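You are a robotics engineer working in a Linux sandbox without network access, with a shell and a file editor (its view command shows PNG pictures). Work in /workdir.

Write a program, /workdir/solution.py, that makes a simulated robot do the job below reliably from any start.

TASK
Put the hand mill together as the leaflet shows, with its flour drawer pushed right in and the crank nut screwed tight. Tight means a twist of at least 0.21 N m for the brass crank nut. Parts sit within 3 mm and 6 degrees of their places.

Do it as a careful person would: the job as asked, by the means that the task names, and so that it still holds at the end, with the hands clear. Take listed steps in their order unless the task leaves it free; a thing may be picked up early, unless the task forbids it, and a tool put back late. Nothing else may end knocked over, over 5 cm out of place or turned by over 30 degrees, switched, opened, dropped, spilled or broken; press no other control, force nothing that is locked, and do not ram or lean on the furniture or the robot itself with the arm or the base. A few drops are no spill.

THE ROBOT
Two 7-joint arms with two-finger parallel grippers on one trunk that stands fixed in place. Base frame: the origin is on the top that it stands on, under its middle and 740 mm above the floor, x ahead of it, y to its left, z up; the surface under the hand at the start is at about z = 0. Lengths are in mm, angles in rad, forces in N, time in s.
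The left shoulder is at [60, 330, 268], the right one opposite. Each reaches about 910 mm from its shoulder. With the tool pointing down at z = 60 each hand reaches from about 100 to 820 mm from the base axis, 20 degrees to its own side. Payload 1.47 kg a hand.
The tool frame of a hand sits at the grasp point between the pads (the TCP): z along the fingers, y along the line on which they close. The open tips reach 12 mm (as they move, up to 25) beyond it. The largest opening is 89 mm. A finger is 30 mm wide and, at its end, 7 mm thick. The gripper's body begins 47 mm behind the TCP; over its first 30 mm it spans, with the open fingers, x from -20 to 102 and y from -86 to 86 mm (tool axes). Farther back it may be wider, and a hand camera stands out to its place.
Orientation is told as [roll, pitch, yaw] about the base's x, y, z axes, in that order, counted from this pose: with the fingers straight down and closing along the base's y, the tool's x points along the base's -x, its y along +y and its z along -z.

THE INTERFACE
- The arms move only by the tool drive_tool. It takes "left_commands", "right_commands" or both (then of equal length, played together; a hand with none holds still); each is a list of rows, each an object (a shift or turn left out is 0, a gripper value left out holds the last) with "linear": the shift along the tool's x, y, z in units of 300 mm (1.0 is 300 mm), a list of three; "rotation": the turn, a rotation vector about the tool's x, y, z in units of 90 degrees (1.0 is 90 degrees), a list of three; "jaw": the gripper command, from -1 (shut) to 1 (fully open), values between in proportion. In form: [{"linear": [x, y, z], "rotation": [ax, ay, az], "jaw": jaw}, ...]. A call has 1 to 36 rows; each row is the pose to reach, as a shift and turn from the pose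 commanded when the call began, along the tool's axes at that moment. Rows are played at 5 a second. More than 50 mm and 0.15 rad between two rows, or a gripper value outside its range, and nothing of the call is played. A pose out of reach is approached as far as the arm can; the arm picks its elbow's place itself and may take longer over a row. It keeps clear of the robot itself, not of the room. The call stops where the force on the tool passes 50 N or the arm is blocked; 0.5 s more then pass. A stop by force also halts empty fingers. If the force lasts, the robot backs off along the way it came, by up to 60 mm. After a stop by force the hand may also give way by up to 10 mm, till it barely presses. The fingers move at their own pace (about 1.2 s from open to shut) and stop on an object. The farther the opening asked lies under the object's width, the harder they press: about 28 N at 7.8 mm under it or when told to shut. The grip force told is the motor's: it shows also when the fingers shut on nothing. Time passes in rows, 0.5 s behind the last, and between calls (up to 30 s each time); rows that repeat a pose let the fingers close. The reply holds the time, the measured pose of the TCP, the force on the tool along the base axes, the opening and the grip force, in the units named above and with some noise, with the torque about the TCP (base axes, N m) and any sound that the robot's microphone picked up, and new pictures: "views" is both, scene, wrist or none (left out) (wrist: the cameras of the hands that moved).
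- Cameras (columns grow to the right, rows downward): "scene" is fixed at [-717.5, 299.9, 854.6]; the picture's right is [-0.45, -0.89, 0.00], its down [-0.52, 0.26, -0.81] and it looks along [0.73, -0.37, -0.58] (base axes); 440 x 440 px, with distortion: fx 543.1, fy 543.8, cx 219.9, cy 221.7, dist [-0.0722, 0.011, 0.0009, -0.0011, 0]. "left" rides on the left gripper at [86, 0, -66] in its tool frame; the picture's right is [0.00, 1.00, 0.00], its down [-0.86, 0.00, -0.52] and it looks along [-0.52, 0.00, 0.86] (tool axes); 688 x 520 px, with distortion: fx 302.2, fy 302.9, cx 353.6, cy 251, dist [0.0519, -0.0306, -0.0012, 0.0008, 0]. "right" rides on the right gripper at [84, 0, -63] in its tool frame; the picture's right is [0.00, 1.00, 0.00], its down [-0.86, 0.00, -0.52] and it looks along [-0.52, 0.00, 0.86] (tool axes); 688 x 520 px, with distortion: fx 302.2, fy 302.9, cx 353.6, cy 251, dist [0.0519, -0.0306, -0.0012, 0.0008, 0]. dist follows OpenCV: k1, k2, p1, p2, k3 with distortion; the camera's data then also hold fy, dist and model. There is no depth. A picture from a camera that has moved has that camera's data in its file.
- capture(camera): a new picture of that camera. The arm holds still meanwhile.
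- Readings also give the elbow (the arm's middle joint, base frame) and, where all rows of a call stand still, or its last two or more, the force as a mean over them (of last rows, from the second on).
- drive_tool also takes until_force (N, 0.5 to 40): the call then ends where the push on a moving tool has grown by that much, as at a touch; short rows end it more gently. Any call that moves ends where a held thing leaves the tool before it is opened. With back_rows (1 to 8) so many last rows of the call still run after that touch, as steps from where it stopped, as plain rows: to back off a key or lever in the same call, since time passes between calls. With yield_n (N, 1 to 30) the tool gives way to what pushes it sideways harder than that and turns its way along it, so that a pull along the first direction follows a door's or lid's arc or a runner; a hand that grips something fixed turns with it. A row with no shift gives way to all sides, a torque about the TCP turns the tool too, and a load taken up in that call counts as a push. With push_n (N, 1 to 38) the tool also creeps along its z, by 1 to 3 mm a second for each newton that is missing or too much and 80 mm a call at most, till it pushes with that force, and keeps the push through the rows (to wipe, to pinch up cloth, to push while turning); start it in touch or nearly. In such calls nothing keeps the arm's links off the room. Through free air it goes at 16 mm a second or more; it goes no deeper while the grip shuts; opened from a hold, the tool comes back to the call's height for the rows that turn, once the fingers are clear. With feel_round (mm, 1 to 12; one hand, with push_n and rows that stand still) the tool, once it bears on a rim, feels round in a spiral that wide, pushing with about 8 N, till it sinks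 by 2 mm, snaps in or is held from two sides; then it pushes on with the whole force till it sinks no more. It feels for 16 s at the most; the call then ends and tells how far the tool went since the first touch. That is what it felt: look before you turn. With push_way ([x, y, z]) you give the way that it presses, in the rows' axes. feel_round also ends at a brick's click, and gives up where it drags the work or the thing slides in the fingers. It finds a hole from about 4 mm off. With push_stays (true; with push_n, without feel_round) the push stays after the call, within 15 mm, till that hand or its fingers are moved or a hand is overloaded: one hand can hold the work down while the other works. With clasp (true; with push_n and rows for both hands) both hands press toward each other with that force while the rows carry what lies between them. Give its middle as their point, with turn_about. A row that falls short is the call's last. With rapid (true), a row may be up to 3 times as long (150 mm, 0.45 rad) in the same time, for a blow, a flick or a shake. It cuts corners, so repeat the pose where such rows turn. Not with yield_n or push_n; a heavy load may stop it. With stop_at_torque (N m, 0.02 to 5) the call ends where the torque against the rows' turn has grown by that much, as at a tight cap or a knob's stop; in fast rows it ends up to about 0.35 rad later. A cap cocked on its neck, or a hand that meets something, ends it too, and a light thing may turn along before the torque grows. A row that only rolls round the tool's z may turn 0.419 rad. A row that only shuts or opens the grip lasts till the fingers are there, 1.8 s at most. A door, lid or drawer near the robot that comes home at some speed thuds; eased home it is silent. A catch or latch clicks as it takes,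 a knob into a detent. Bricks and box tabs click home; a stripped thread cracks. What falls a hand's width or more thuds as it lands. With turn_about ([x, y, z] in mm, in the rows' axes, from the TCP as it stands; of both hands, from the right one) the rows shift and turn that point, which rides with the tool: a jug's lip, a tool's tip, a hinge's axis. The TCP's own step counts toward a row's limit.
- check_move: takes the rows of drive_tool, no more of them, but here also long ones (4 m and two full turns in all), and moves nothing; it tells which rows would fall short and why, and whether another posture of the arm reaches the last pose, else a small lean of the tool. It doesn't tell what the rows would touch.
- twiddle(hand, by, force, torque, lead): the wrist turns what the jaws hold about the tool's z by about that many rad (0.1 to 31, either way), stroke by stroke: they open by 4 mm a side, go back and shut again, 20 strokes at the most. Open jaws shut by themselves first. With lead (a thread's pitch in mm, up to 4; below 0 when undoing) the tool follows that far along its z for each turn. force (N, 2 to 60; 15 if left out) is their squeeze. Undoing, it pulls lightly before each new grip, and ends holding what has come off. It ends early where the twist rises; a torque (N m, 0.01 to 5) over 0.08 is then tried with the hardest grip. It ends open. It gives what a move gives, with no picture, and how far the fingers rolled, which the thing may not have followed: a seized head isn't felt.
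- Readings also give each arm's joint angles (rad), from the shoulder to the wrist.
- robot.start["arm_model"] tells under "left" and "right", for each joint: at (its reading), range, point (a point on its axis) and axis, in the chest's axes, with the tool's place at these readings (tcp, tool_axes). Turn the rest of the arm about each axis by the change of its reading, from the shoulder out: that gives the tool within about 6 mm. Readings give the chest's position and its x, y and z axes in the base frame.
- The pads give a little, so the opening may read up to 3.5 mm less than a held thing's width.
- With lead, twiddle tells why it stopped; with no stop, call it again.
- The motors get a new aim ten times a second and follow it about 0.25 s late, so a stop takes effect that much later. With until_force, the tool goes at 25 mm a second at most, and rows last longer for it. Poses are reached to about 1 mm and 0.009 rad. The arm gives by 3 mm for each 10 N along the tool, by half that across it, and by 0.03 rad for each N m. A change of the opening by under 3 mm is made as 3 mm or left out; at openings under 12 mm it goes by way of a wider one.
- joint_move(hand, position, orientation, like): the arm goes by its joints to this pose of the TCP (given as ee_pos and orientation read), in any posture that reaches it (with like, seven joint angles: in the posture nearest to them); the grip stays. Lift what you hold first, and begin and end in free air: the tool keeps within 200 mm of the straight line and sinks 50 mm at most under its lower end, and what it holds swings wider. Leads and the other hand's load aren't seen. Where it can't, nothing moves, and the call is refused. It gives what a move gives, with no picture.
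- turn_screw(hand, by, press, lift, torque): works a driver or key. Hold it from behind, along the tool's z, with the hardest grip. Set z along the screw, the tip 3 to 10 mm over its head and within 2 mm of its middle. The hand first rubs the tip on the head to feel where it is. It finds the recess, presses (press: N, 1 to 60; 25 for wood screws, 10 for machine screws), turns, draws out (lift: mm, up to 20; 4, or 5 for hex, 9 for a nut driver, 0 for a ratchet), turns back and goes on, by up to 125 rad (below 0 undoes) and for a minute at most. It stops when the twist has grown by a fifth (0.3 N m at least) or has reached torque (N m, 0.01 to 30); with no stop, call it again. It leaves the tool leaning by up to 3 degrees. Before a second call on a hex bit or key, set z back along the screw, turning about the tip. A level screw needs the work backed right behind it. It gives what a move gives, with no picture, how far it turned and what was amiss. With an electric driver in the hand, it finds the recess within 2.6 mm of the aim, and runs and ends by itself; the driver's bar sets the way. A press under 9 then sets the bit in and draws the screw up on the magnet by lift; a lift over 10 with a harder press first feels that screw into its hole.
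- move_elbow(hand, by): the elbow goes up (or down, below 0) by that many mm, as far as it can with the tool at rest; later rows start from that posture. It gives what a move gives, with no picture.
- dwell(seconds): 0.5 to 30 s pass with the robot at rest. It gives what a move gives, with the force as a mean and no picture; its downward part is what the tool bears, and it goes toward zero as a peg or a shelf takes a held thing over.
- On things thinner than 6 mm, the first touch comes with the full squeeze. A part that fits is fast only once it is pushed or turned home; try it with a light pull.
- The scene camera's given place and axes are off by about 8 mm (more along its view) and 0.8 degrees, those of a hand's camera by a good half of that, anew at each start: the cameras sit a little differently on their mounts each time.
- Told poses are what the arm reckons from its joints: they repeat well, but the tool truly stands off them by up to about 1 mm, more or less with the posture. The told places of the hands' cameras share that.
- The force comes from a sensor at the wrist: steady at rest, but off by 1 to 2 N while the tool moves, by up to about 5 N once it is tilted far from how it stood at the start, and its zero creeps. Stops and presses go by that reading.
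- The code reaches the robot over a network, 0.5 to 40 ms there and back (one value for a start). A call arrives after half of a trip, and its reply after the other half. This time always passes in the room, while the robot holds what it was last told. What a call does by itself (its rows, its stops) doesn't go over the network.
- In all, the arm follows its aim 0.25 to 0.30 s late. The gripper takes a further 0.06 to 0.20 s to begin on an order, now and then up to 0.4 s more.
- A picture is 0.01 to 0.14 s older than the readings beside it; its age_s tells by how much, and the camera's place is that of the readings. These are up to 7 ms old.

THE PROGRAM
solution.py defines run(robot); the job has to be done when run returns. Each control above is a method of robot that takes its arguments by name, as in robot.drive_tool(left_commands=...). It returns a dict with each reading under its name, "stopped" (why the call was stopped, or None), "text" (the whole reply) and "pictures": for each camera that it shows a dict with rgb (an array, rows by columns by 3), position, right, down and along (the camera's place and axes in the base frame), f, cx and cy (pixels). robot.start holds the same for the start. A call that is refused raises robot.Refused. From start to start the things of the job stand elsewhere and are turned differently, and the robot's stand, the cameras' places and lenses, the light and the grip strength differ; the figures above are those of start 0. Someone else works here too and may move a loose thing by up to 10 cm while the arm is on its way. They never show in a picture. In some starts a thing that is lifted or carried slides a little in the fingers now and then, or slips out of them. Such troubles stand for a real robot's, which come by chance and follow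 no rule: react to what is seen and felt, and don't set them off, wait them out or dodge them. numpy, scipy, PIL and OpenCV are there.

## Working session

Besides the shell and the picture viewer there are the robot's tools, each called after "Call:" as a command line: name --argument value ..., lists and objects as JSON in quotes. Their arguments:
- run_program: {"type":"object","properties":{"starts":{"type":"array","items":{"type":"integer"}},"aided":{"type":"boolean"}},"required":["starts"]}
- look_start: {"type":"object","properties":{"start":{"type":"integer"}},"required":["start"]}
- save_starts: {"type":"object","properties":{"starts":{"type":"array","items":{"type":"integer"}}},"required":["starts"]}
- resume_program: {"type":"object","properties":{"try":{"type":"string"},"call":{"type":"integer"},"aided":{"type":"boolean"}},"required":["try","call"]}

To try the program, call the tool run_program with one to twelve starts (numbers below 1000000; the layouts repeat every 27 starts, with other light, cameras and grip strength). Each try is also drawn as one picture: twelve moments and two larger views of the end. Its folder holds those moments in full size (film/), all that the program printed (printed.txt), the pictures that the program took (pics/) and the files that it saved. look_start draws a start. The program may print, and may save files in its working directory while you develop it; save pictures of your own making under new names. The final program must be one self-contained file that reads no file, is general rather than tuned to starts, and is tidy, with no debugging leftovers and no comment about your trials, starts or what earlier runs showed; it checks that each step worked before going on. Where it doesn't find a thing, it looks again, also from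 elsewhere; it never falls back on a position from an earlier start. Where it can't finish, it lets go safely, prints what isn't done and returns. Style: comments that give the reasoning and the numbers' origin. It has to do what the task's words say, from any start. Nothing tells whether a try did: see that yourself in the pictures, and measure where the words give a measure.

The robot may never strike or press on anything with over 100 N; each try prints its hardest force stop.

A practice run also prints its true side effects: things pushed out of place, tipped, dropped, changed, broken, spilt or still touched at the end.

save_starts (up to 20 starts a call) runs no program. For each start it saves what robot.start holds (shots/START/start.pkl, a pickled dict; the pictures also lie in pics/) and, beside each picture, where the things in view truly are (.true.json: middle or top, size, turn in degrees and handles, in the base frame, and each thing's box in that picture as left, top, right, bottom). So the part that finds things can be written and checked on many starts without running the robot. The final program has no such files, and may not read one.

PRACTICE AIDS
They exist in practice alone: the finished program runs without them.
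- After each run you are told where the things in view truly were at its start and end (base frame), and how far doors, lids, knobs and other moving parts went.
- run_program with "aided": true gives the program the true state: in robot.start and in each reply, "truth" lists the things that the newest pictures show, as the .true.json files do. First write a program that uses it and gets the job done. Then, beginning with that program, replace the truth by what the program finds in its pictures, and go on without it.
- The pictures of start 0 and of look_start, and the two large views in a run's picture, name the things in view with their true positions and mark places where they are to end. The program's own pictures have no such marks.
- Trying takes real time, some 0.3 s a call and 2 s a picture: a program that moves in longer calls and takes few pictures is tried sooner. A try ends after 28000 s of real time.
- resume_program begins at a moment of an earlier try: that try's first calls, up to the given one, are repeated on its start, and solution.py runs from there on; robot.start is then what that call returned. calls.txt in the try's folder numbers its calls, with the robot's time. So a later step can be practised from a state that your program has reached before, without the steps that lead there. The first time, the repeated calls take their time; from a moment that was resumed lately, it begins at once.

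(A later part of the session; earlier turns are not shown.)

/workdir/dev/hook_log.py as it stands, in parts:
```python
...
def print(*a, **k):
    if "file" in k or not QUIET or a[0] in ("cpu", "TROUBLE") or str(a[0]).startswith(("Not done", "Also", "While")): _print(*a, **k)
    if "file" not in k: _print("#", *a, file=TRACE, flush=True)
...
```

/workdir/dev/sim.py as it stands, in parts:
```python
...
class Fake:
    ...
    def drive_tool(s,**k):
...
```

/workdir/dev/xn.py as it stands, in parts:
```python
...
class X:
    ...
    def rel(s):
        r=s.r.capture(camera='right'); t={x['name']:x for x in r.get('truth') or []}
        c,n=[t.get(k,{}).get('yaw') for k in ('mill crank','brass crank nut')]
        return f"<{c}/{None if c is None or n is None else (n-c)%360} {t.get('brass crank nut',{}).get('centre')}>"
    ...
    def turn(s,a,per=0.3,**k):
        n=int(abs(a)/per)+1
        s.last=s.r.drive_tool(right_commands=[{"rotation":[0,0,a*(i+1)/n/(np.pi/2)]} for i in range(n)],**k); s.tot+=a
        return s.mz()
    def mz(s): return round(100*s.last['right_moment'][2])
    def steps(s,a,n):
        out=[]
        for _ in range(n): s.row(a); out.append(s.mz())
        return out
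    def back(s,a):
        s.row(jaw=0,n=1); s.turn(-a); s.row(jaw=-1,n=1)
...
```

```bash
cd /workdir; ls dev dev/src; wc -l dev/src/*; sed -n 480,720p dev/src/60_job.py
```

```text
dev:
build.sh
bundle.pkl
bundle.py
col.npy
common.py
data.py
ddata.py
e.py
e1.py
e2.py
e3.py
e4.py
ed.py
evid.py
hlib.py
hook_aid.py
hook_bias.py
hook_body.py
hook_drag.py
hook_drop.py
hook_inject.py
hook_log.py
hook_meet.py
hook_over.py
hook_survey.py
hook_undo.py
inj.sh
k0.py
kin0.py
lay.py
lay.txt
lay0.png
lay1.png
lg.py
mont.py
nod.py
over.sh
p0.txt
p1.txt
pic.py
plot.py
rect.py
scenes0.png
scenes1.png
scenes2.png
sim.py
sim2.py
slips.py
sph.py
sph2.py
src
src_t
src_v1
src_v10
src_v11
src_v12
src_v13
src_v14
src_v2
src_v3
src_v4
src_v5
src_v6
src_v7
src_v8
src_v9
t_24.py
t_8.py
t_a.py
t_aim.py
t_b.py
t_body.py
t_cal.py
t_cam.py
t_col.py
t_col2.py
t_d.py
t_d1.py
t_d2.py
t_d3.py
t_d4.py
t_dr.py
t_drag.py
t_e.py
t_e2.py
t_f.py
t_fing.py
t_flip.py
t_flip2.py
t_flip3.py
t_h.py
t_hunt.py
t_hunt2.py
t_hunt3.py
t_hunt4.py
t_m2.py
t_meet.py
t_nod2.py
t_nut.py
t_on.py
t_on_mill.py
t_over.py
t_p2.py
t_p3.py
t_p4.py
t_path.py
t_path2.py
t_plan.py
t_pr.py
t_prep.py
t_s1.py
t_sh.py
t_sh2.py
t_sh3.py
t_slid.py
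t_stud.py
t_thru.py
t_top.py
t_top2.py
t_top3.py
t_tw.py
t_und.py
t_wall.py
t_x.py
t_x2.py
t_z.py
tr.sh
tri.py
truthmap.py
tt.sh
v.png
v2.png
xlib.py
xn.py

dev/src:
00_head.py
10_kin.py
20_parts.py
22_mill.py
30_view.py
32_fit.py
34_find.py
36_hunt.py
40_move.py
50_room.py
55_plan.py
57_right.py
60_job.py
   172 dev/src/00_head.py
   141 dev/src/10_kin.py
   148 dev/src/20_parts.py
    97 dev/src/22_mill.py
   127 dev/src/30_view.py
   135 dev/src/32_fit.py
    98 dev/src/34_find.py
   149 dev/src/36_hunt.py
   397 dev/src/40_move.py
   341 dev/src/50_room.py
   176 dev/src/55_plan.py
   121 dev/src/57_right.py
   860 dev/src/60_job.py
  2962 total

    def go_to_push(self, drawer):
        """Tells the arm and its way. Where the robot's own body stands close before the mill, the
        hand begins leaning further over the mill and straightens up as it pushes."""
        start, end = (inverse(self.mill.pose) @ drawer.pose)[1, 3] - 6, DrawerStep.HOME[1, 3] - 3
        options = []
        for further, arm, lean, turn in product((0, 0.4), self.room.arms, (0, 0.2, -0.2, 0.4, -0.4), SIDES):
            stations = (start, 70, lean + further), (start, 15, lean + further), (max(start, end - 9), 15, lean), (end, 15, lean)
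            way = [self.mill.pose @ upright(0, y, z) @ pushing(turn, each) for y, z, each in stations]
            plan = self.planner.clearance(arm, PUSHING, skip=["drawer"]).best_posture(way)
            if plan:
                cost = plan[0] + 3 * abs(lean) + 10 * further + 0.5 * joint_distance(arm.q, plan[1])
                options.append((cost, arm, plan[1], way))
        for _, arm, posture, way in sorted(options, key=first):
            self.room.make_way_for(arm)
            arm.grip(PUSHING)
            if arm.try_travel(posture):
                return arm, way
        raise Trouble("no hand can push the drawer")

    def push_drawer(self, drawer):
        arm, way = self.go_to_push(drawer)
        before = self.mill.pose
        self.measure_mill(arm.look())
        way = [self.mill.pose @ inverse(before) @ pose for pose in way]
        arm.go(way[0])
        if not arm.straight(way[1], 4, until_force=TOUCH):
            raise Trouble("the fingers met something in front of the drawer", drawer)
        inward = self.mill.pose[:3, 1]
        if arm.straight(way[2], 2 * CREEP, until_force=TOUCH):
            arm.straight(pose_of(10 * inward) @ way[3], CREEP, until_force=TOUCH)
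        stopped_at, end = arm.tool, inverse(self.mill.pose) @ way[3]
        arm.go(pose_of(-6 * inward) @ arm.aim)
        arm.go(raised(arm.aim, 55))
        view = arm.look()
        self.measure_mill(view)
        beyond = (inverse(self.mill.pose) @ stopped_at - end)[1, 3] - 3
        home = self.mill.pose @ DrawerStep.HOME
        drawer.pose = home @ upright(y=min(beyond, 0))
        seen = self.room.measure([view], drawer, deviations=[1, 3, 1, 0.005, 0.005, 0.01])
        # Either measure may be 2 mm off; a drawer that keeps stopping that near is at its stop.
        doubt = 1.5 + 0.7 * self.near_misses
        self.near_misses += abs(beyond) < 8
        if not (abs(beyond - 1) < 1.5 + doubt or (seen and apart(drawer.pose, home) < doubt)):
            raise Trouble("the drawer is not right in", None if seen else drawer)
        drawer.pose = home

    # --- The nut -----------------------------------------------------------------------------

    def look_at_nut(self, arm, wrist):
        """Measures nut and crank from above, with the last joint at this angle. Tells how far
        the nut stands over its seat."""
        nut, crank = self.things["nut"], self.things["crank"]
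        for other_angle in (0, 1.5, -1.5):
            arm.travel(np.r_[self.over_nut[:6], np.clip(wrist + other_angle, -2.9, 2.9)])
            view = arm.look()
            self.measure_mill(view)
            # The crank may have turned along to anywhere, so it hides nothing as yet.
            crank.pose, yaw = None, yaw_of(crank.pose)
            found = self.room.measure([view], nut, [moves(z=9, step=0.5)], [3, 3, 3, 0.01, 0.01, 1e-3])
            crank.pose = upright(*nut.pose[:2, 3], self.mill.pose[2, 3] + 228, yaw)
            if found and self.find_crank_turn(view):
                if other_angle:
                    arm.travel(np.r_[self.over_nut[:6], wrist])
                return nut.pose[2, 3] - self.mill.pose[2, 3] - NUT_DOWN
        raise Trouble("the nut and the crank cannot be made out", nut)

    def find_crank_turn(self, view):
        crank = self.things["crank"]
        before, options = crank.pose, []
        for turned in equal_turns(12):
            crank.pose = before @ turned
            sighting, poses = self.room.sighting(view, crank), crank.pose @ moves(yaw=0.27, turn=0.0175)
            if len(sighting.edges):
                options += zip(sighting.strength(poses) / len(sighting.edges) ** 0.5, poses)
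        crank.pose = max(options, key=first, default=(0, before))[1]
        return self.room.measure([view], crank, deviations=[1, 1, 1, 0.04, 0.04, 0.1])

    def on_nut(self, arm):
        """Lowers the open fingers round the nut."""
        x, y, z = self.things["nut"].pose[:3, 3]
        tool = upright(x, y, z, yaw_of(arm.aim @ DOWN)) @ ON_NUT.tool(0, 0)
        arm.go(raised(tool, 22), 10)
        if not arm.straight(tool, 3, until_force=TOUCH):
            raise Trouble("the fingers met something beside the nut")

    def off_nut(self, arm):
        arm.grip(ON_NUT.opening)
        arm.go(raised(arm.aim, 45), 12)

    def spin_nut(self, arm, to_go):
        """Once the nut is down, it only takes the crank round with it, which does no harm."""
        angle = 2 * np.pi * (to_go / PITCH + 0.7)
        for _ in range(4):
            reply = arm.call("twiddle", arm.aim, hand=arm.name, by=min(angle, 31), torque=0.15, lead=PITCH)
            arm.aim = arm.tool
            angle -= reply["fingers rolled"]
            if reply["stopped"] or angle < 1:
                break
        self.things["nut"].pose = upright(*arm.tool[:2, 3], self.mill.pose[2, 3] + NUT_DOWN)
        self.off_nut(arm)

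    def close_on_nut(self, arm):
        """Tells what the torque sensor read about the upright while the fingers were still open."""
        self.on_nut(arm)
        unloaded = arm.moment[2]
        arm.grip(0)
        if abs(arm.opening - ON_NUT.width) > 3.5:
            raise Trouble("the fingers did not close on the nut")
        return unloaded

    def turn_nut(self, arm, by):
        """One clockwise stroke that takes the crank along."""
        self.close_on_nut(arm)
        angles = np.linspace(0, by, int(by / 0.12) + 2)[1:]
        arm.play([arm.aim @ upright(yaw=angle) for angle in angles], stop_at_torque=0.2)
        self.off_nut(arm)

    def twist_nut(self, arm, torque):
        """One clockwise stroke against the stopped crank; tells whether the nut bore the torque.

        A peak in motion is no proof of that, so the stroke goes in steps, and the twist has to show
        at rest, twice running. The seat is so stiff that a step raises it by up to 0.2 N m.
        """
        unloaded, times = self.close_on_nut(arm), 0
        for _ in range(30):
            arm.play([arm.aim @ upright(yaw=0 if times else 0.045)] * 2)
            times = times + 1 if arm.moment[2] - unloaded >= torque else 0
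            if times == 2:
                break
        self.off_nut(arm)
        return times == 2

    def run_nut_down(self, arm):
        for _ in range(4):
            to_go = self.look_at_nut(arm, 0)
            if to_go < 1.5:
                return
            self.on_nut(arm)
            self.spin_nut(arm, to_go)
        raise Trouble("the nut does not run down its thread")

    def turn_crank_to(self, arm, yaw, within):
        """By the nut, and clockwise only, which cannot loosen it."""
        for _ in range(6):
            by = (yaw_of(self.things["crank"].pose) - yaw + within) % (2 * np.pi) - within
            if by < within:
                return
            by = min(by - 0.01, 3.3)
            self.look_at_nut(arm, -by / 2)
            self.turn_nut(arm, by)
            self.look_at_nut(arm, by / 2)
        raise Trouble("the crank does not turn")

    def tighten(self, arm, stop):
        """Crank, shaft and runner turn more easily than the nut, so the other hand has to stop the crank."""
        helper = self.room.other(arm)
        _, posture, way, bearing = stop
        self.turn_crank_to(arm, bearing + 0.75, 0.2)
        helper.grip(0)
        helper.travel(posture)
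        try:
            helper.go(way[1], 8)
            # The pads slip at about 0.4 N m; for a weak grip the margin is cut to the sensor's error.
            for torque in TIGHT + np.array([0.1, 0.1, 0.1, 0.04, 0.04]):
                # The stop pushes the crank sideways; the pads take that best when they face that way.
                facing = arm.q[6] + yaw_of(arm.tool @ DOWN) - bearing - 0.4
                self.look_at_nut(arm, wrap(facing + 0.5, np.pi) - 0.5)
                if self.twist_nut(arm, torque):
                    return
            raise Trouble("the nut is down, but could not be tightened")
        finally:
            helper.go(way[0], 12)
            helper.travel(helper.home)
            self.room.last_arm = arm

    def plan_screwing(self):
        """(arm, its posture over the nut, the other hand's plan for stopping the crank)"""
        axis, options = upright(*self.things["crank"].pose[:3, 3]), []
        for arm in self.room.arms:
            x, y, _ = axis[:3, 3] - arm.shoulder
            tool = axis @ upright(z=57, yaw=np.arctan2(y, x) + np.pi) @ ON_NUT.tool(0, 0)
            postures = arm.postures(tool)
            cost = arm.strain(postures) + [0.5 * joint_distance(np.r_[arm.q[:6], q[6]], q) for q in postures]
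            for k in np.argsort(cost)[:60:4]:
                stop = self.can_screw(arm, postures[k]) and self.planner.crank_stop(self.room.other(arm), axis, turning(postures[k]))
                if stop:
                    options.append((cost[k] + stop[0], arm, postures[k], stop))
                    break
        if not options:
            raise Trouble("the hands cannot both get at the crank")
        return min(options, key=first)[1:]

    def finish_nut(self):
        arm, self.over_nut, stop = self.plan_screwing()
        self.room.make_way_for(arm)
        arm.hold = ON_NUT
        arm.grip(ON_NUT.opening)
        self.run_nut_down(arm)
        self.tighten(arm, stop)
        self.look_at_nut(arm, arm.q[6])
        self.turn_crank_to(arm, yaw_of(self.mill.pose), 0.05)

    # --- When things go wrong ----------------------------------------------------------------

    def from_axis(self, thing):
        return np.linalg.norm((carried(thing.pose, thing.middle) - self.mill.pose[:3, 3])[:2])

    def check_top(self):
        """A part that falls on the mill may knock off the one that was fitted last, or pull it out
        when it is lifted; that step is then to do again. The drawer cannot be hit, and the shaft
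        holds all that it goes through."""
        step, self.top_in_doubt = STEPS[STEPS.index(self.left[0]) - 1], False
        if step not in STEPS[1:6]:
            return
        views = self.room.look_from(self.mill.pose[:2, 3])
        self.room.check(views, self.mill)
        part = self.things[step.name] = self.mill.give_back()
        if self.room.sightings(views, part) and not self.room.measure(views, part, deviations=[1, 1, 1, 0.01, 0.01, 0.05]):
            self.left.insert(0, step)
            raise Trouble(f"the {part.name} is no longer on its seat", part)
        self.take_in(part)

    def drag_clear(self, thing):
        """For a part that has rolled up against something, so that no finger fits in between."""
        plan = carried(thing.pose, outline_points(thing.solids))[:, 2].min() < 20 and self.planner.drag(thing)
        if not plan:
            return
        _, arm, posture, (above, on_top, end) = plan
        self.room.make_way_for(arm)
        arm.hold = None
        arm.grip(0)
        arm.travel(posture)
        arm.go(raised(on_top, 10), 10)
        if not arm.straight(raised(on_top, -6), CREEP, until_force=3):
            arm.press(between(arm.aim, raised(end, arm.aim[2, 3] - end[2, 3]), 2, 1), 5)
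        arm.go(raised(arm.aim, 60), 6)
        arm.grip(OPEN)

    def find_perched(self, thing, views):
        """Looks for a part over its seat, and straight under where it was last known to be."""
```

```bash
cd /workdir; cat solution.py | tail -120; cat dev/xn.py; cat dev/build.sh
```

```text
import numpy as np
class X:
    def __init__(s, robot): s.r=robot; s.tot=0; s.last=robot.start
    def rel(s):
        r=s.r.capture(camera='right'); t={x['name']:x for x in r.get('truth') or []}
        c,n=[t.get(k,{}).get('yaw') for k in ('mill crank','brass crank nut')]
        return f"<{c}/{None if c is None or n is None else (n-c)%360} {t.get('brass crank nut',{}).get('centre')}>"
    def row(s,a=0,lin=(0,0,0),jaw=None,n=2,**k):
        row={"rotation":[0,0,a/(np.pi/2)],"linear":[x/300 for x in lin]}
        if jaw is not None: row['jaw']=jaw
        s.last=s.r.drive_tool(right_commands=[row]*n,**k); s.tot+=a; return s.last
    def turn(s,a,per=0.3,**k):
        n=int(abs(a)/per)+1
        s.last=s.r.drive_tool(right_commands=[{"rotation":[0,0,a*(i+1)/n/(np.pi/2)]} for i in range(n)],**k); s.tot+=a
        return s.mz()
    def mz(s): return round(100*s.last['right_moment'][2])
    def steps(s,a,n):
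        out=[]
        for _ in range(n): s.row(a); out.append(s.mz())
        return out
    def back(s,a):
        s.row(jaw=0,n=1); s.turn(-a); s.row(jaw=-1,n=1)
    def R(s,h):
        from scipy.spatial.transform import Rotation as Ro
        return Ro.from_euler('xyz',s.last[h+'_orientation']).as_matrix()@np.diag([-1.,1,-1])
    def mv(s,h,lin=(0,0,0),rot=(0,0,0),n=2,ramp=1):
        R=s.R(h); l=R.T@np.array(lin,float)/300; w=R.T@np.array(rot,float)/(np.pi/2)
        rows=[{"linear":(l*(i+1)/ramp).tolist(),"rotation":(w*(i+1)/ramp).tolist()} for i in range(ramp)]
        s.last=s.r.drive_tool(**{h+'_commands':rows+rows[-1:]*(n-1)}); return s.mz()
    def fm(s): return f"F{np.round(s.last['right_contact_force']).astype(int).tolist()} M{np.round(100*np.array(s.last['right_moment'])).astype(int).tolist()}".replace(' ','')
    def until(s,lim,a=0.045,n=24):
        out=[]
        for _ in range(n):
            s.row(a); out.append(s.mz())
            if out[-1]>=lim: break
        return out
def run(robot):
    x=X(robot)
    yaw=lambda: x.last['right_orientation'][2]
    x.turn(0.5,0.1)
    J=lambda w: 2*w/88.8-1
    def rows(rs,**k): x.last=robot.drive_tool(right_commands=rs,**k)
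    def R(a,lin=(0,0,0),jaw=None):
        r={"rotation":[0,0,a/(np.pi/2)],"linear":[v/300 for v in lin]}
        if jaw is not None: r['jaw']=jaw
        return r
    out=[]
    for k in range(36):
        start=1.0+(k*0.2)%0.52
        b=start-yaw()
        v=k%3 if k>=6 else 0
        n=int(abs(b)/0.4)+1
        rows([R(0,jaw=J(38))]+[R(-b*(i+1)/n) for i in range(n)]+([R(-b),R(-b,jaw=-1)] if v!=1 else []))
        w=x.last['right_grip_width']
        if v==0: rows([R(0.41),R(0.82)])
        elif v==1: rows([R(0.41,jaw=-1),R(0.82),R(1.23)])
        else:
            l=x.R('right').T@np.array([2,-2,0.]); rows([R(0.41,l),R(0.82,l)]); m=x.mz(); x.mv('right',(-2,2,0),n=1)
        print(k,v,w,x.mz(),x.rel().replace('.0',''))
    x.back(0.5); print(*x.steps(0.05,12), x.rel(), x.last['right_ee_pos'])
import numpy as np
class X:
    def __init__(s, robot): s.r=robot; s.tot=0; s.last=robot.start
    def rel(s):
        r=s.r.capture(camera='right'); t={x['name']:x for x in r.get('truth') or []}
        c,n=[t.get(k,{}).get('yaw') for k in ('mill crank','brass crank nut')]
        return f"<{c}/{None if c is None or n is None else (n-c)%360} {t.get('brass crank nut',{}).get('centre')}>"
    def row(s,a=0,lin=(0,0,0),jaw=None,n=2,**k):
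        row={"rotation":[0,0,a/(np.pi/2)],"linear":[x/300 for x in lin]}
        if jaw is not None: row['jaw']=jaw
        s.last=s.r.drive_tool(right_commands=[row]*n,**k); s.tot+=a; return s.last
    def turn(s,a,per=0.3,**k):
        n=int(abs(a)/per)+1
        s.last=s.r.drive_tool(right_commands=[{"rotation":[0,0,a*(i+1)/n/(np.pi/2)]} for i in range(n)],**k); s.tot+=a
        return s.mz()
    def mz(s): return round(100*s.last['right_moment'][2])
    def steps(s,a,n):
        out=[]
        for _ in range(n): s.row(a); out.append(s.mz())
        return out
    def back(s,a):
        s.row(jaw=0,n=1); s.turn(-a); s.row(jaw=-1,n=1)
    def R(s,h):
        from scipy.spatial.transform import Rotation as Ro
        return Ro.from_euler('xyz',s.last[h+'_orientation']).as_matrix()@np.diag([-1.,1,-1])
    def mv(s,h,lin=(0,0,0),rot=(0,0,0),n=2,ramp=1):
        R=s.R(h); l=R.T@np.array(lin,float)/300; w=R.T@np.array(rot,float)/(np.pi/2)
        rows=[{"linear":(l*(i+1)/ramp).tolist(),"rotation":(w*(i+1)/ramp).tolist()} for i in range(ramp)]
        s.last=s.r.drive_tool(**{h+'_commands':rows+rows[-1:]*(n-1)}); return s.mz()
    def fm(s): return f"F{np.round(s.last['right_contact_force']).astype(int).tolist()} M{np.round(100*np.array(s.last['right_moment'])).astype(int).tolist()}".replace(' ','')
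    def until(s,lim,a=0.045,n=24):
        out=[]
        for _ in range(n):
            s.row(a); out.append(s.mz())
            if out[-1]>=lim: break
        return out
#!/bin/bash
# build.sh [hook files...]
cd /workdir; cat dev/src/*.py > solution.py
for h in "$@"; do cat dev/hook_$h.py >> solution.py; done
python3 -m py_compile solution.py && wc -l solution.py
```

```bash
cd /workdir; ls -d */ | head -20; ls -d runs/* tries/* 2>/dev/null | tail -12; for d in $(ls -d */05[3-6]* 2>/dev/null); do echo == $d; cat $d/printed.txt | tail -45 | cut -c1-200; done
```

```text
__pycache__/
dev/
pics/
runs/
shots/
start0/
runs/050_start144
runs/050_start145
runs/050_start146
runs/050_start147
runs/050_start148
runs/050_start149
runs/051_start141
runs/052_start141
runs/053_start141
runs/054_start141
runs/055_start142
runs/056_start141
== runs/053_start141
[337.6, -310.2, 240.1] [-0.4, -0.8, -0.3]
11 10 15 32 41 F[-4,5,1]M[15,7,41] <66.0/66.0 [284.0, -365.0, 248.0]>
16 24 33 39 F[-4,4,2]M[22,11,39] <66.0/66.0 [285.0, -364.0, 248.0]>
14 6 11 25 34 38 F[-4,4,1]M[8,-2,38] <66.0/66.0 [285.0, -364.0, 248.0]>
20 30 27 26 19 13 6 19 27 36 F[-4,4,1]M[6,5,36] <67.0/65.0 [285.0, -365.0, 248.0]>
== runs/054_start141
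null 8 32 | F[0,-1,1]M[-9,-5,10] 28 38 F[-4,3,1]M[0,5,38] <64.0/66.0 [284.0, -364.0, 248.0]>
anti 24 41 | F[-6,7,1]M[22,13,49] 37 35 F[-4,6,1]M[23,4,35] <66.0/66.0 [283.0, -365.0, 248.0]>
s+ 14 19 17 21 18 16 15 16 17 17 17 16 16 19 29 | F[-7,-1,2]M[-6,25,24] 35 35 F[-6,1,2]M[9,2,35] <65.0/26.0 [284.0, -365.0, 248.0]>
s- 16 0 15 24 33 | F[-1,4,1]M[41,-7,13] 15 29 F[-2,4,1]M[24,-4,29] <65.0/21.0 [283.0, -366.0, 249.0]>
down 20 22 16 1 15 27 | F[-3,4,6]M[22,3,24] 33 40 F[-4,5,7]M[10,6,40] <64.0/21.0 [282.0, -364.0, 249.0]>
up 21 20 16 6 15 24 34 | F[-4,4,-2]M[3,2,33] 39 45 F[-4,5,0]M[7,-1,45] <62.0/21.0 [281.0, -364.0, 249.0]>
rx+ 21 21 15 -1 15 24 35 | F[-3,1,0]M[-25,10,27] 35 43 F[-4,4,0]M[-9,2,43] <63.0/21.0 [282.0, -364.0, 249.0]>
rx- 19 21 17 9 -1 20 31 | F[-2,4,1]M[61,-2,20] 37 38 F[-4,6,1]M[43,3,38] <63.0/21.0 [281.0, -364.0, 249.0]>
ry+ 25 | F[-1,2,0]M[6,-7,15] 22 16 F[-1,3,1]M[16,-1,16] <67.0/21.0 [283.0, -365.0, 248.0]>
ry- 19 19 14 0 14 24 36 | F[-5,3,1]M[8,21,32] 45 40 F[-4,5,1]M[10,10,40] <64.0/21.0 [282.0, -364.0, 248.0]>
== runs/055_start142
<128.0/70.0 [285.0, -132.0, 248.0]> 0.93 2.414
-1.468 -1.08
9 9 8 8 8 8 8 8 13 10 9 21 25 F[-3,0,0]M[-9,-10,25] <106.0/68.0 [285.0, -132.0, 249.0]>
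0 5 14 7 19 24 28 33 39 40 F[-5,-1,0]M[-6,-7,40] <104.0/67.0 [285.0, -131.0, 249.0]>
1 15 5 21 26 29 35 41 F[-4,-2,0]M[-19,-11,31] <105.0/66.0 [286.0, -131.0, 249.0]>
2 37 F[-5,1,0]M[-11,-11,37] <103.0/66.0 [285.0, -131.0, 248.0]>
3 17 14 9 9 13 23 28 33 38 F[-5,0,0]M[-4,-2,38] <104.0/65.0 [285.0, -130.0, 249.0]>
4 19 3 19 26 29 34 39 F[-4,-2,0]M[-20,-8,32] <105.0/66.0 [286.0, -130.0, 249.0]>
5 23 F[-4,0,0]M[-7,9,23] <106.0/62.0 [287.0, -131.0, 248.0]>
6 12 22 19 19 18 17 12 8 10 F[-1,0,0]M[-5,-1,10] <107.0/58.0 [286.0, -131.0, 249.0]>
7 21 23 21 20 18 18 17 F[0,0,0]M[-3,-5,3] <108.0/51.0 [287.0, -130.0, 249.0]>
8 4 F[0,0,0]M[-7,-2,4] <108.0/27.0 [287.0, -132.0, 249.0]>
4 4 21 31 41 43 37 31 25 21 17 9 18 22 <105.0/26.0 [285.0, -132.0, 249.0]>
== runs/056_start141
0 0 30.0 15 <66/64 [284, -365, 248]>
1 0 29.2 45 <64/22 [285, -363, 248]>
2 0 29.6 -1 <68/22 [286, -365, 248]>
3 0 29.2 30 <66/21 [286, -364, 248]>
4 0 30.0 37 <66/21 [286, -363, 248]>
5 0 29.6 19 <66/21 [286, -364, 248]>
6 0 29.6 38 <65/21 [285, -364, 248]>
7 1 38.4 16 <68/21 [286, -365, 248]>
Traceback (most recent call last):
  File "solution.py", line 58, in run
    l=x.R('right').T@np.array([2,-2,0.]); rows([R(0.41,l),R(0.82,l)]); m=x.mz(); x.mv('right',(-2,2,0),n=1)
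                                          ~~~~^^^^^^^^^^^^^^^^^^^^^^^
  File "solution.py", line 42, in rows
    def rows(rs,**k): x.last=robot.drive_tool(right_commands=rs,**k)
                             ~~~~~~~~~~~~~~~~^^^^^^^^^^^^^^^^^^^^^^^
Refused: row 1 steps farther than a row can; nothing moved
```

```bash
cd /workdir; sed -n 1,172p dev/src/00_head.py; grep -n "def play" -A32 dev/src/40_move.py; grep -n "def grip" -A22 dev/src/40_move.py; grep -n "def call" -A30 dev/src/40_move.py
```

```text
"""Puts the hand mill together as its leaflet shows.

Lengths are in mm, angles in rad, forces in N; a pose is a 4 x 4 matrix in the base frame.
"""
import copy
from collections import namedtuple
from itertools import islice, product

import cv2
import numpy as np
from scipy.linalg import block_diag
from scipy.sparse.csgraph import dijkstra
from scipy.spatial import ConvexHull
from scipy.spatial.distance import cdist
from scipy.spatial.transform import Rotation


class Trouble(Exception):
    """A step did not work out; the text says what was seen or felt."""

    def __init__(self, text, lost=None):
        """lost: a thing that may not be where it was taken to be."""
        super().__init__(text)
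        self.lost = lost


# ---------------------------------------------------------------------------------------------
# Poses and solids
# ---------------------------------------------------------------------------------------------

def axis_turn(angle, i, j):
    """Rotation matrices that turn axis i toward axis j."""
    angle = np.asarray(angle, float)
    turn = np.zeros(angle.shape + (3, 3))
    turn[..., 3 - i - j, 3 - i - j] = 1
    turn[..., i, i] = turn[..., j, j] = np.cos(angle)
    turn[..., j, i] = np.sin(angle)
    turn[..., i, j] = -np.sin(angle)
    return turn


def rot_z(angle):
    return axis_turn(angle, 0, 1)


def rot_y(angle):
    return axis_turn(angle, 2, 0)


def first(option):
    return option[0]


def wrap(angle, period=2 * np.pi):
    return (angle + period / 2) % period - period / 2


def pose_of(place=(0, 0, 0), turn=np.eye(3)):
    pose = np.eye(4)
    pose[:3, :3], pose[:3, 3] = turn, place
    return pose


def upright(x=0.0, y=0.0, z=0.0, yaw=0.0):
    return pose_of((x, y, z), rot_z(yaw))


def raised(pose, by):
    return upright(z=by) @ pose


def inverse(pose):
    return pose_of(-pose[:3, :3].T @ pose[:3, 3], pose[:3, :3].T)


def carried(pose, points):
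    """Points in a pose's axes, told in the axes outside; with many poses, once for each."""
    if pose.ndim > 2:
        return points @ pose[:, :3, :3].transpose(0, 2, 1) + pose[:, None, :3, 3]
    return points @ pose[:3, :3].T + pose[:3, 3]


def small_move(six):
    """The pose made of a shift and a rotation vector."""
    return pose_of(six[:3], Rotation.from_rotvec(six[3:]).as_matrix())


def six_of(pose):
    return np.r_[pose[:3, 3], Rotation.from_matrix(pose[:3, :3]).as_rotvec()]


def yaw_of(pose):
    return np.arctan2(pose[1, 0] - pose[0, 1], pose[0, 0] + pose[1, 1])


def tilt_of(pose):
    return np.arccos(min(1.0, abs(pose[2, 2])))


def apart(a, b):
    return np.linalg.norm(a[:3, 3] - b[:3, 3])


def is_near(a, b, distance, angle):
    return apart(a, b) < distance and np.linalg.norm(six_of(inverse(a) @ b)[3:]) < angle


# The tool's axes at orientation [0, 0, 0]: fingers down, closing along y.
DOWN = pose_of(turn=np.diag([-1.0, 1.0, -1.0]))


def block(x0, x1, y0, y1, z0, z1):
    """A solid is its pose and (half length, half width, half height, radius of its corners)."""
    return (upright((x0 + x1) / 2, (y0 + y1) / 2, (z0 + z1) / 2),
            np.array([(x1 - x0) / 2, (y1 - y0) / 2, (z1 - z0) / 2, 0.0]))


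def drum(radius, z0, z1, x=0.0, y=0.0):
    return upright(x, y, (z0 + z1) / 2), np.array([0.0, 0.0, (z1 - z0) / 2, radius])


def top_of(solid):
    return solid[0][2, 3] + solid[1][2]


def placed(pose, solids):
    return [(pose @ own, size) for own, size in solids]


class Solids:
    """Solids stacked in arrays, for testing many points or rays at once."""

    def __init__(self, solids):
        poses = np.array([pose for pose, _ in solids])
        self.size = np.array([size for _, size in solids], np.float32)
        self.axes = poses[:, :3, :3].transpose(1, 2, 0).reshape(3, -1).astype(np.float32)
        self.offset = np.einsum("mi,mij->jm", poses[:, :3, 3], poses[:, :3, :3]).astype(np.float32)

    def local(self, points):
        """x, y and z of each point in each solid's own axes."""
        flat = points.reshape(-1, 3).astype(np.float32) @ self.axes
        return np.moveaxis(flat.reshape(points.shape[:-1] + self.offset.shape) - self.offset, -2, 0)

    def outside_outline(self, x, y):
        u, v = np.abs(x) - self.size[:, 0], np.abs(y) - self.size[:, 1]
        return self.box_distance(u, v) - self.size[:, 3]

    @staticmethod
    def box_distance(u, v):
        a, b = np.maximum(u, 0), np.maximum(v, 0)
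        return np.sqrt(a * a + b * b) + np.minimum(np.maximum(u, v), 0)

    def distance(self, points):
        x, y, z = self.local(points)
        return self.box_distance(self.outside_outline(x, y), np.abs(z) - self.size[:, 2])

    def hide(self, points, eye):
        """Which points lie behind a solid. The first 3 mm of a ray are left out, so that a
        solid does not hide its own edges; the rest has to miss each outline by 0.3 mm."""
        way = eye - points
        way /= np.linalg.norm(way, axis=1, keepdims=True)
        start = self.local(points + 3 * way)
        step = self.local(eye)[:, None] - start
        with np.errstate(divide="ignore", invalid="ignore"):
            ends = (np.array([-1, 1])[:, None, None] * self.size[:, 2] - start[2]) / step[2]
            nearest = -(start[:2] * step[:2]).sum(0) / (step[:2] ** 2).sum(0)
        enter, leave = np.maximum(ends.min(0), 0), np.minimum(ends.max(0), 1)
        # Only the stretch of the ray near the solid needs testing.
        span = (self.size[:, :2].sum(1) + 1) / np.maximum(np.hypot(step[0], step[1]), 1)
        along = np.clip(nearest + np.linspace(-1, 1, 21)[:, None, None] * span, enter, leave)
        gap = self.outside_outline(start[0] + along * step[0], start[1] + along * step[1]).min(0)
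        return ((enter < leave) & (gap < 0.3)).any(1)
269:    def play(self, poses, opening=None, **options):
270-        rows = []
271-        for pose in poses:
272-            six = six_of(inverse(self.aim) @ pose)
273-            rows.append({"linear": (six[:3] / 300).tolist(),
274-                         "rotation": (six[3:] / (np.pi / 2)).tolist()})
275-            if opening is not None:
276-                rows[-1]["jaw"] = float(np.clip(2 * opening / OPEN - 1, -1, 1))
277-        return self.call("drive_tool", poses[-1], **{self.name + "_commands": rows}, **options)
278-
279-    def press(self, poses, force, **options):
280-        """Goes through the poses while it pushes straight down."""
281-        self.play(poses, push_n=force, push_way=(self.aim[:3, :3].T @ [0, 0, -1]).tolist(), **options)
282-
283-    def straight(self, goal, step=25, **options):
284-        """Goes straight to a pose at step mm a row. Tells whether it got there unstopped."""
285-        poses = between(self.aim, goal, step, 0.12)
286-        for rows in (poses[begin:begin + 36] for begin in range(0, len(poses), 36)):
287-            if self.play(rows, **options)["stopped"]:
288-                return False
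289-            if not is_near(self.tool, rows[-1], 12, 0.15):
290-                raise Trouble(f"the {self.name} arm could not follow its way")
291-        return True
292-
293-    def go(self, goal, step=25):
294-        """A straight move through free air."""
295-        if not self.straight(goal, step):
296-            raise Trouble(f"the {self.name} hand was held up on its way")
297-
298-    def grip(self, opening):
299-        aim = self.aim
300-        self.play([aim], opening)
301-        self.aim = aim
298:    def grip(self, opening):
299-        aim = self.aim
300-        self.play([aim], opening)
301-        self.aim = aim
302-
303-    def view_of(self, picture):
304-        # A picture comes without readings, but with the place of its camera.
305-        tool = told_pose(picture) @ inverse(self.camera)
306-        return View(picture, tool, self.mount, self.room.robot_spheres())
307-
308-    def look(self):
309-        return self.view_of(self.robot.capture(camera=self.name)["pictures"][self.name])
310-
311-    def clearance(self):
312-        """For the arm as it is now. A load may slide on the way, so it also counts as hanging lower."""
313-        hangs = [upright(z=sag) @ self.load.in_hand for sag in (0, 15)] if self.load else []
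314-        load = [solid for pose in hangs for solid in placed(pose, self.load.solids)]
315-        return Clearance(self, self.opening, load)
316-
317-    def rise(self, height):
318-        """Backs straight up, till hand and load are out of things and over that height, or room runs out."""
319-        clearance = self.clearance()
320-        lowest = (carried(self.aim, clearance.hand[:, :3])[:, 2] - clearance.hand[:, 3]).min()
241:    def call(self, control, aim, **arguments):
242-        """Runs a control that is meant to leave the commanded pose at aim."""
243-        reply = getattr(self.robot, control)(**arguments)
244-        self.room.last_arm = self
245-        for arm in self.room.arms:
246-            arm.read(reply)
247-        # Readings scatter by up to 1.5 mm about the commanded pose, so the aim is the better guess
248-        # of it, unless the call ended elsewhere. A touch puts the tool off it, too.
249-        went_there = is_near(self.tool, aim, *((6, 0.06) if "until_force" in arguments else (2, 0.02)))
250-        self.aim = aim if went_there and not reply["stopped"] and "push_n" not in arguments else self.tool
251-        told = "held thing left" in (reply["stopped"] or "")
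252-        for arm in self.room.arms:
253-            # A shaft that slides may be caught again by its square, or by its 7 mm stud.
254-            if arm.load and (arm.opening < 5 if arm.load.name == "shaft" else told or arm.opening < arm.hold.width - 6):
255-                thing = arm.unload()
256-                raise Trouble(f"the {thing.name} slipped out of the fingers", thing)
257-        return reply
258-
259-    def pads(self):
260-        """The middle of the pads' hold, in the held thing's axes."""
261-        return inverse(self.load.in_hand) @ upright(z=finger_reach(self.hold.width) - 6)
262-
263-    def unload(self):
264-        thing = self.load
265-        thing.pose = self.tool @ thing.in_hand
266-        thing.in_hand = self.load = None
267-        return thing
268-
269-    def play(self, poses, opening=None, **options):
270-        rows = []
271-        for pose in poses:
```

```bash
cd /workdir; cp dev/xn.py solution.py; cat >> solution.py <<'EOF'
def run(robot):
    x=X(robot)
    yaw=lambda: x.last['right_orientation'][2]
    x.turn(0.5,0.1)
    J=lambda w: 2*w/88.8-1
    def rows(rs,**k): x.last=robot.drive_tool(right_commands=rs,**k)
    def R(a,jaw=None):
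        r={"rotation":[0,0,a/(np.pi/2)]}
        if jaw is not None: r['jaw']=jaw
        return r
    big=True
    for k in range(14):
        start=1.0+(k*0.2)%0.52
        b=start-yaw()
        n=int(abs(b)/0.4)+1
        rows([R(0,jaw=J(38))]+[R(-b*(i+1)/n) for i in range(n)]+[R(-b),R(-b,jaw=-1)])
        w=x.last['right_grip_width']
        if big:
            try: rows([R(0.9),R(0.9)],rapid=True)
            except robot.Refused as e:
                print('refused',e); big=False
        if not big: rows([R(0.44),R(0.88),R(0.88)],rapid=True)
        print(k,w,x.last['right_grip_width'],x.mz(),x.last['stopped'],x.last.get('sound'),round(start-yaw(),2),x.rel().replace('.0',''))
    print(x.last['text'])
    x.back(0.5); print(*x.steps(0.05,12), x.rel(), x.last['right_ee_pos'])
EOF
```

```text
(no output)
```

Call:
resume_program --try "046_start141" --call 362 --aided true

```text
start 141: the program ran to its end; ended at 816 s after 60 calls; force stops 0; side effects: quern crank is still touched; quern nut is still touched; picture: runs/057_start141/film.png
truly, at the start (base frame, mm): hand mill base middle [277.0, -346.0, 49.0], turned -159.0 degrees; flour drawer middle [303.0, -78.0, 20.0], turned 94.0 degrees; grey bed stone middle [789.0, -351.0, 12.0], turned -177.0 degrees; beige runner stone middle [398.0, -470.0, 20.0], turned -80.0 degrees; stone casing middle [385.0, 24.0, 33.0], turned -49.0 degrees; mill cover middle [164.0, 27.0, 14.0], turned -33.0 degrees; blue hopper middle [514.0, -146.0, 30.0], turned -40.0 degrees; drive shaft middle [635.0, -407.0, 80.0], turned -42.0 degrees; mill crank middle [141.0, 187.0, 23.0], turned 83.0 degrees; brass crank nut middle [558.0, -246.0, 9.0], turned -10.0 degrees; mill leaflet middle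 [678.0, -64.0, 133.0], turned -45.0 degrees; shaft holder middle [635.0, -407.0, 20.0], turned -42.0 degrees
truly, at the end (base frame, mm): hand mill base middle [277.0, -346.0, 49.0], turned -159.0 degrees; flour drawer middle [266.0, -318.0, 35.0], turned -159.0 degrees; beige runner stone middle [284.0, -365.0, 106.0], turned 155.0 degrees; stone casing middle [284.0, -365.0, 95.0], turned -27.0 degrees; mill cover middle [284.0, -365.0, 135.0], turned -80.0 degrees; blue hopper middle [284.0, -365.0, 164.0], turned -35.0 degrees; drive shaft middle [284.0, -365.0, 182.0], turned 157.0 degrees; mill crank middle [286.0, -362.0, 251.0], turned 67.0 degrees; brass crank nut middle [284.0, -365.0, 248.0], turned 88.0 degrees; shaft holder middle [634.0, -407.0, 20.0], turned -42.0 degrees
refused row 1 steps farther than a row can; nothing moved
0 30.0 29.2 41 None None 0.87 <64/67 [284, -364, 248]>
1 29.6 28.9 18 None None 0.89 <67/40 [287, -364, 248]>
2 29.2 28.9 15 None None 0.89 <67/21 [285, -365, 248]>
3 29.2 30.0 25 None None 0.87 <66/21 [285, -365, 248]>
4 30.0 29.2 43 None None 0.87 <65/21 [286, -364, 249]>
5 29.2 29.6 12 None None 0.89 <66/21 [285, -364, 248]>
6 29.6 29.6 33 None None 0.87 <65/21 [285, -364, 248]>
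7 30.0 28.9 24 None None 0.89 <66/21 [285, -364, 248]>
8 29.2 30.0 20 None None 0.88 <67/21 [285, -365, 248]>
9 30.0 29.2 44 None None 0.87 <64/21 [285, -364, 248]>
10 29.6 29.2 10 None None 0.89 <68/21 [286, -364, 248]>
11 29.6 30.0 30 None None 0.88 <66/20 [285, -364, 248]>
12 30.0 28.9 34 None None 0.88 <65/21 [285, -364, 248]>
13 29.2 29.6 18 None None 0.89 <66/21 [284, -365, 248]>
t: 800.6
left_ee_pos: [338.0, -310.7, 268.1]
left_orientation: [1.272, -0.002, 2.407]
left_contact_force: [0.8, -3.6, -0.3]
left_moment: [-0.02, 0.02, 0.05]
left_grip_width: 0.0
left_grasp_force: 22.3
left_joint angles: [0.604, 0.733, 0.375, 1.349, 1.134, 1.197, -0.386]
left_elbow: [239.9, 182.0, 453.0]
right_ee_pos: [283.5, -365.1, 266.9]
right_orientation: [0.003, -0.002, 0.114]
right_contact_force: [-1.9, 3.2, 0.7]
right_moment: [0.15, -0.02, 0.18]
right_grip_width: 29.6
right_grasp_force: 27.7
right_joint angles: [-1.838, -1.684, 0.644, 2.503, 0.812, 2.175, 1.641]
right_elbow: [169.2, -53.0, 277.0]
right joints allow a turn about the tool's z of: [1.571, -6.283]
chest position: [-0.1, 0.1, 267.9]
chest axes: [[1.0, 0.0, 0.0], [0.0, 1.0, 0.0], [0.0, 0.0, 1.0]]
6 19 28 41 47 36 31 26 22 18 13 13 <67.0/21.0 [284.0, -365.0, 248.0]> [283.2, -365.4, 266.6]
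```

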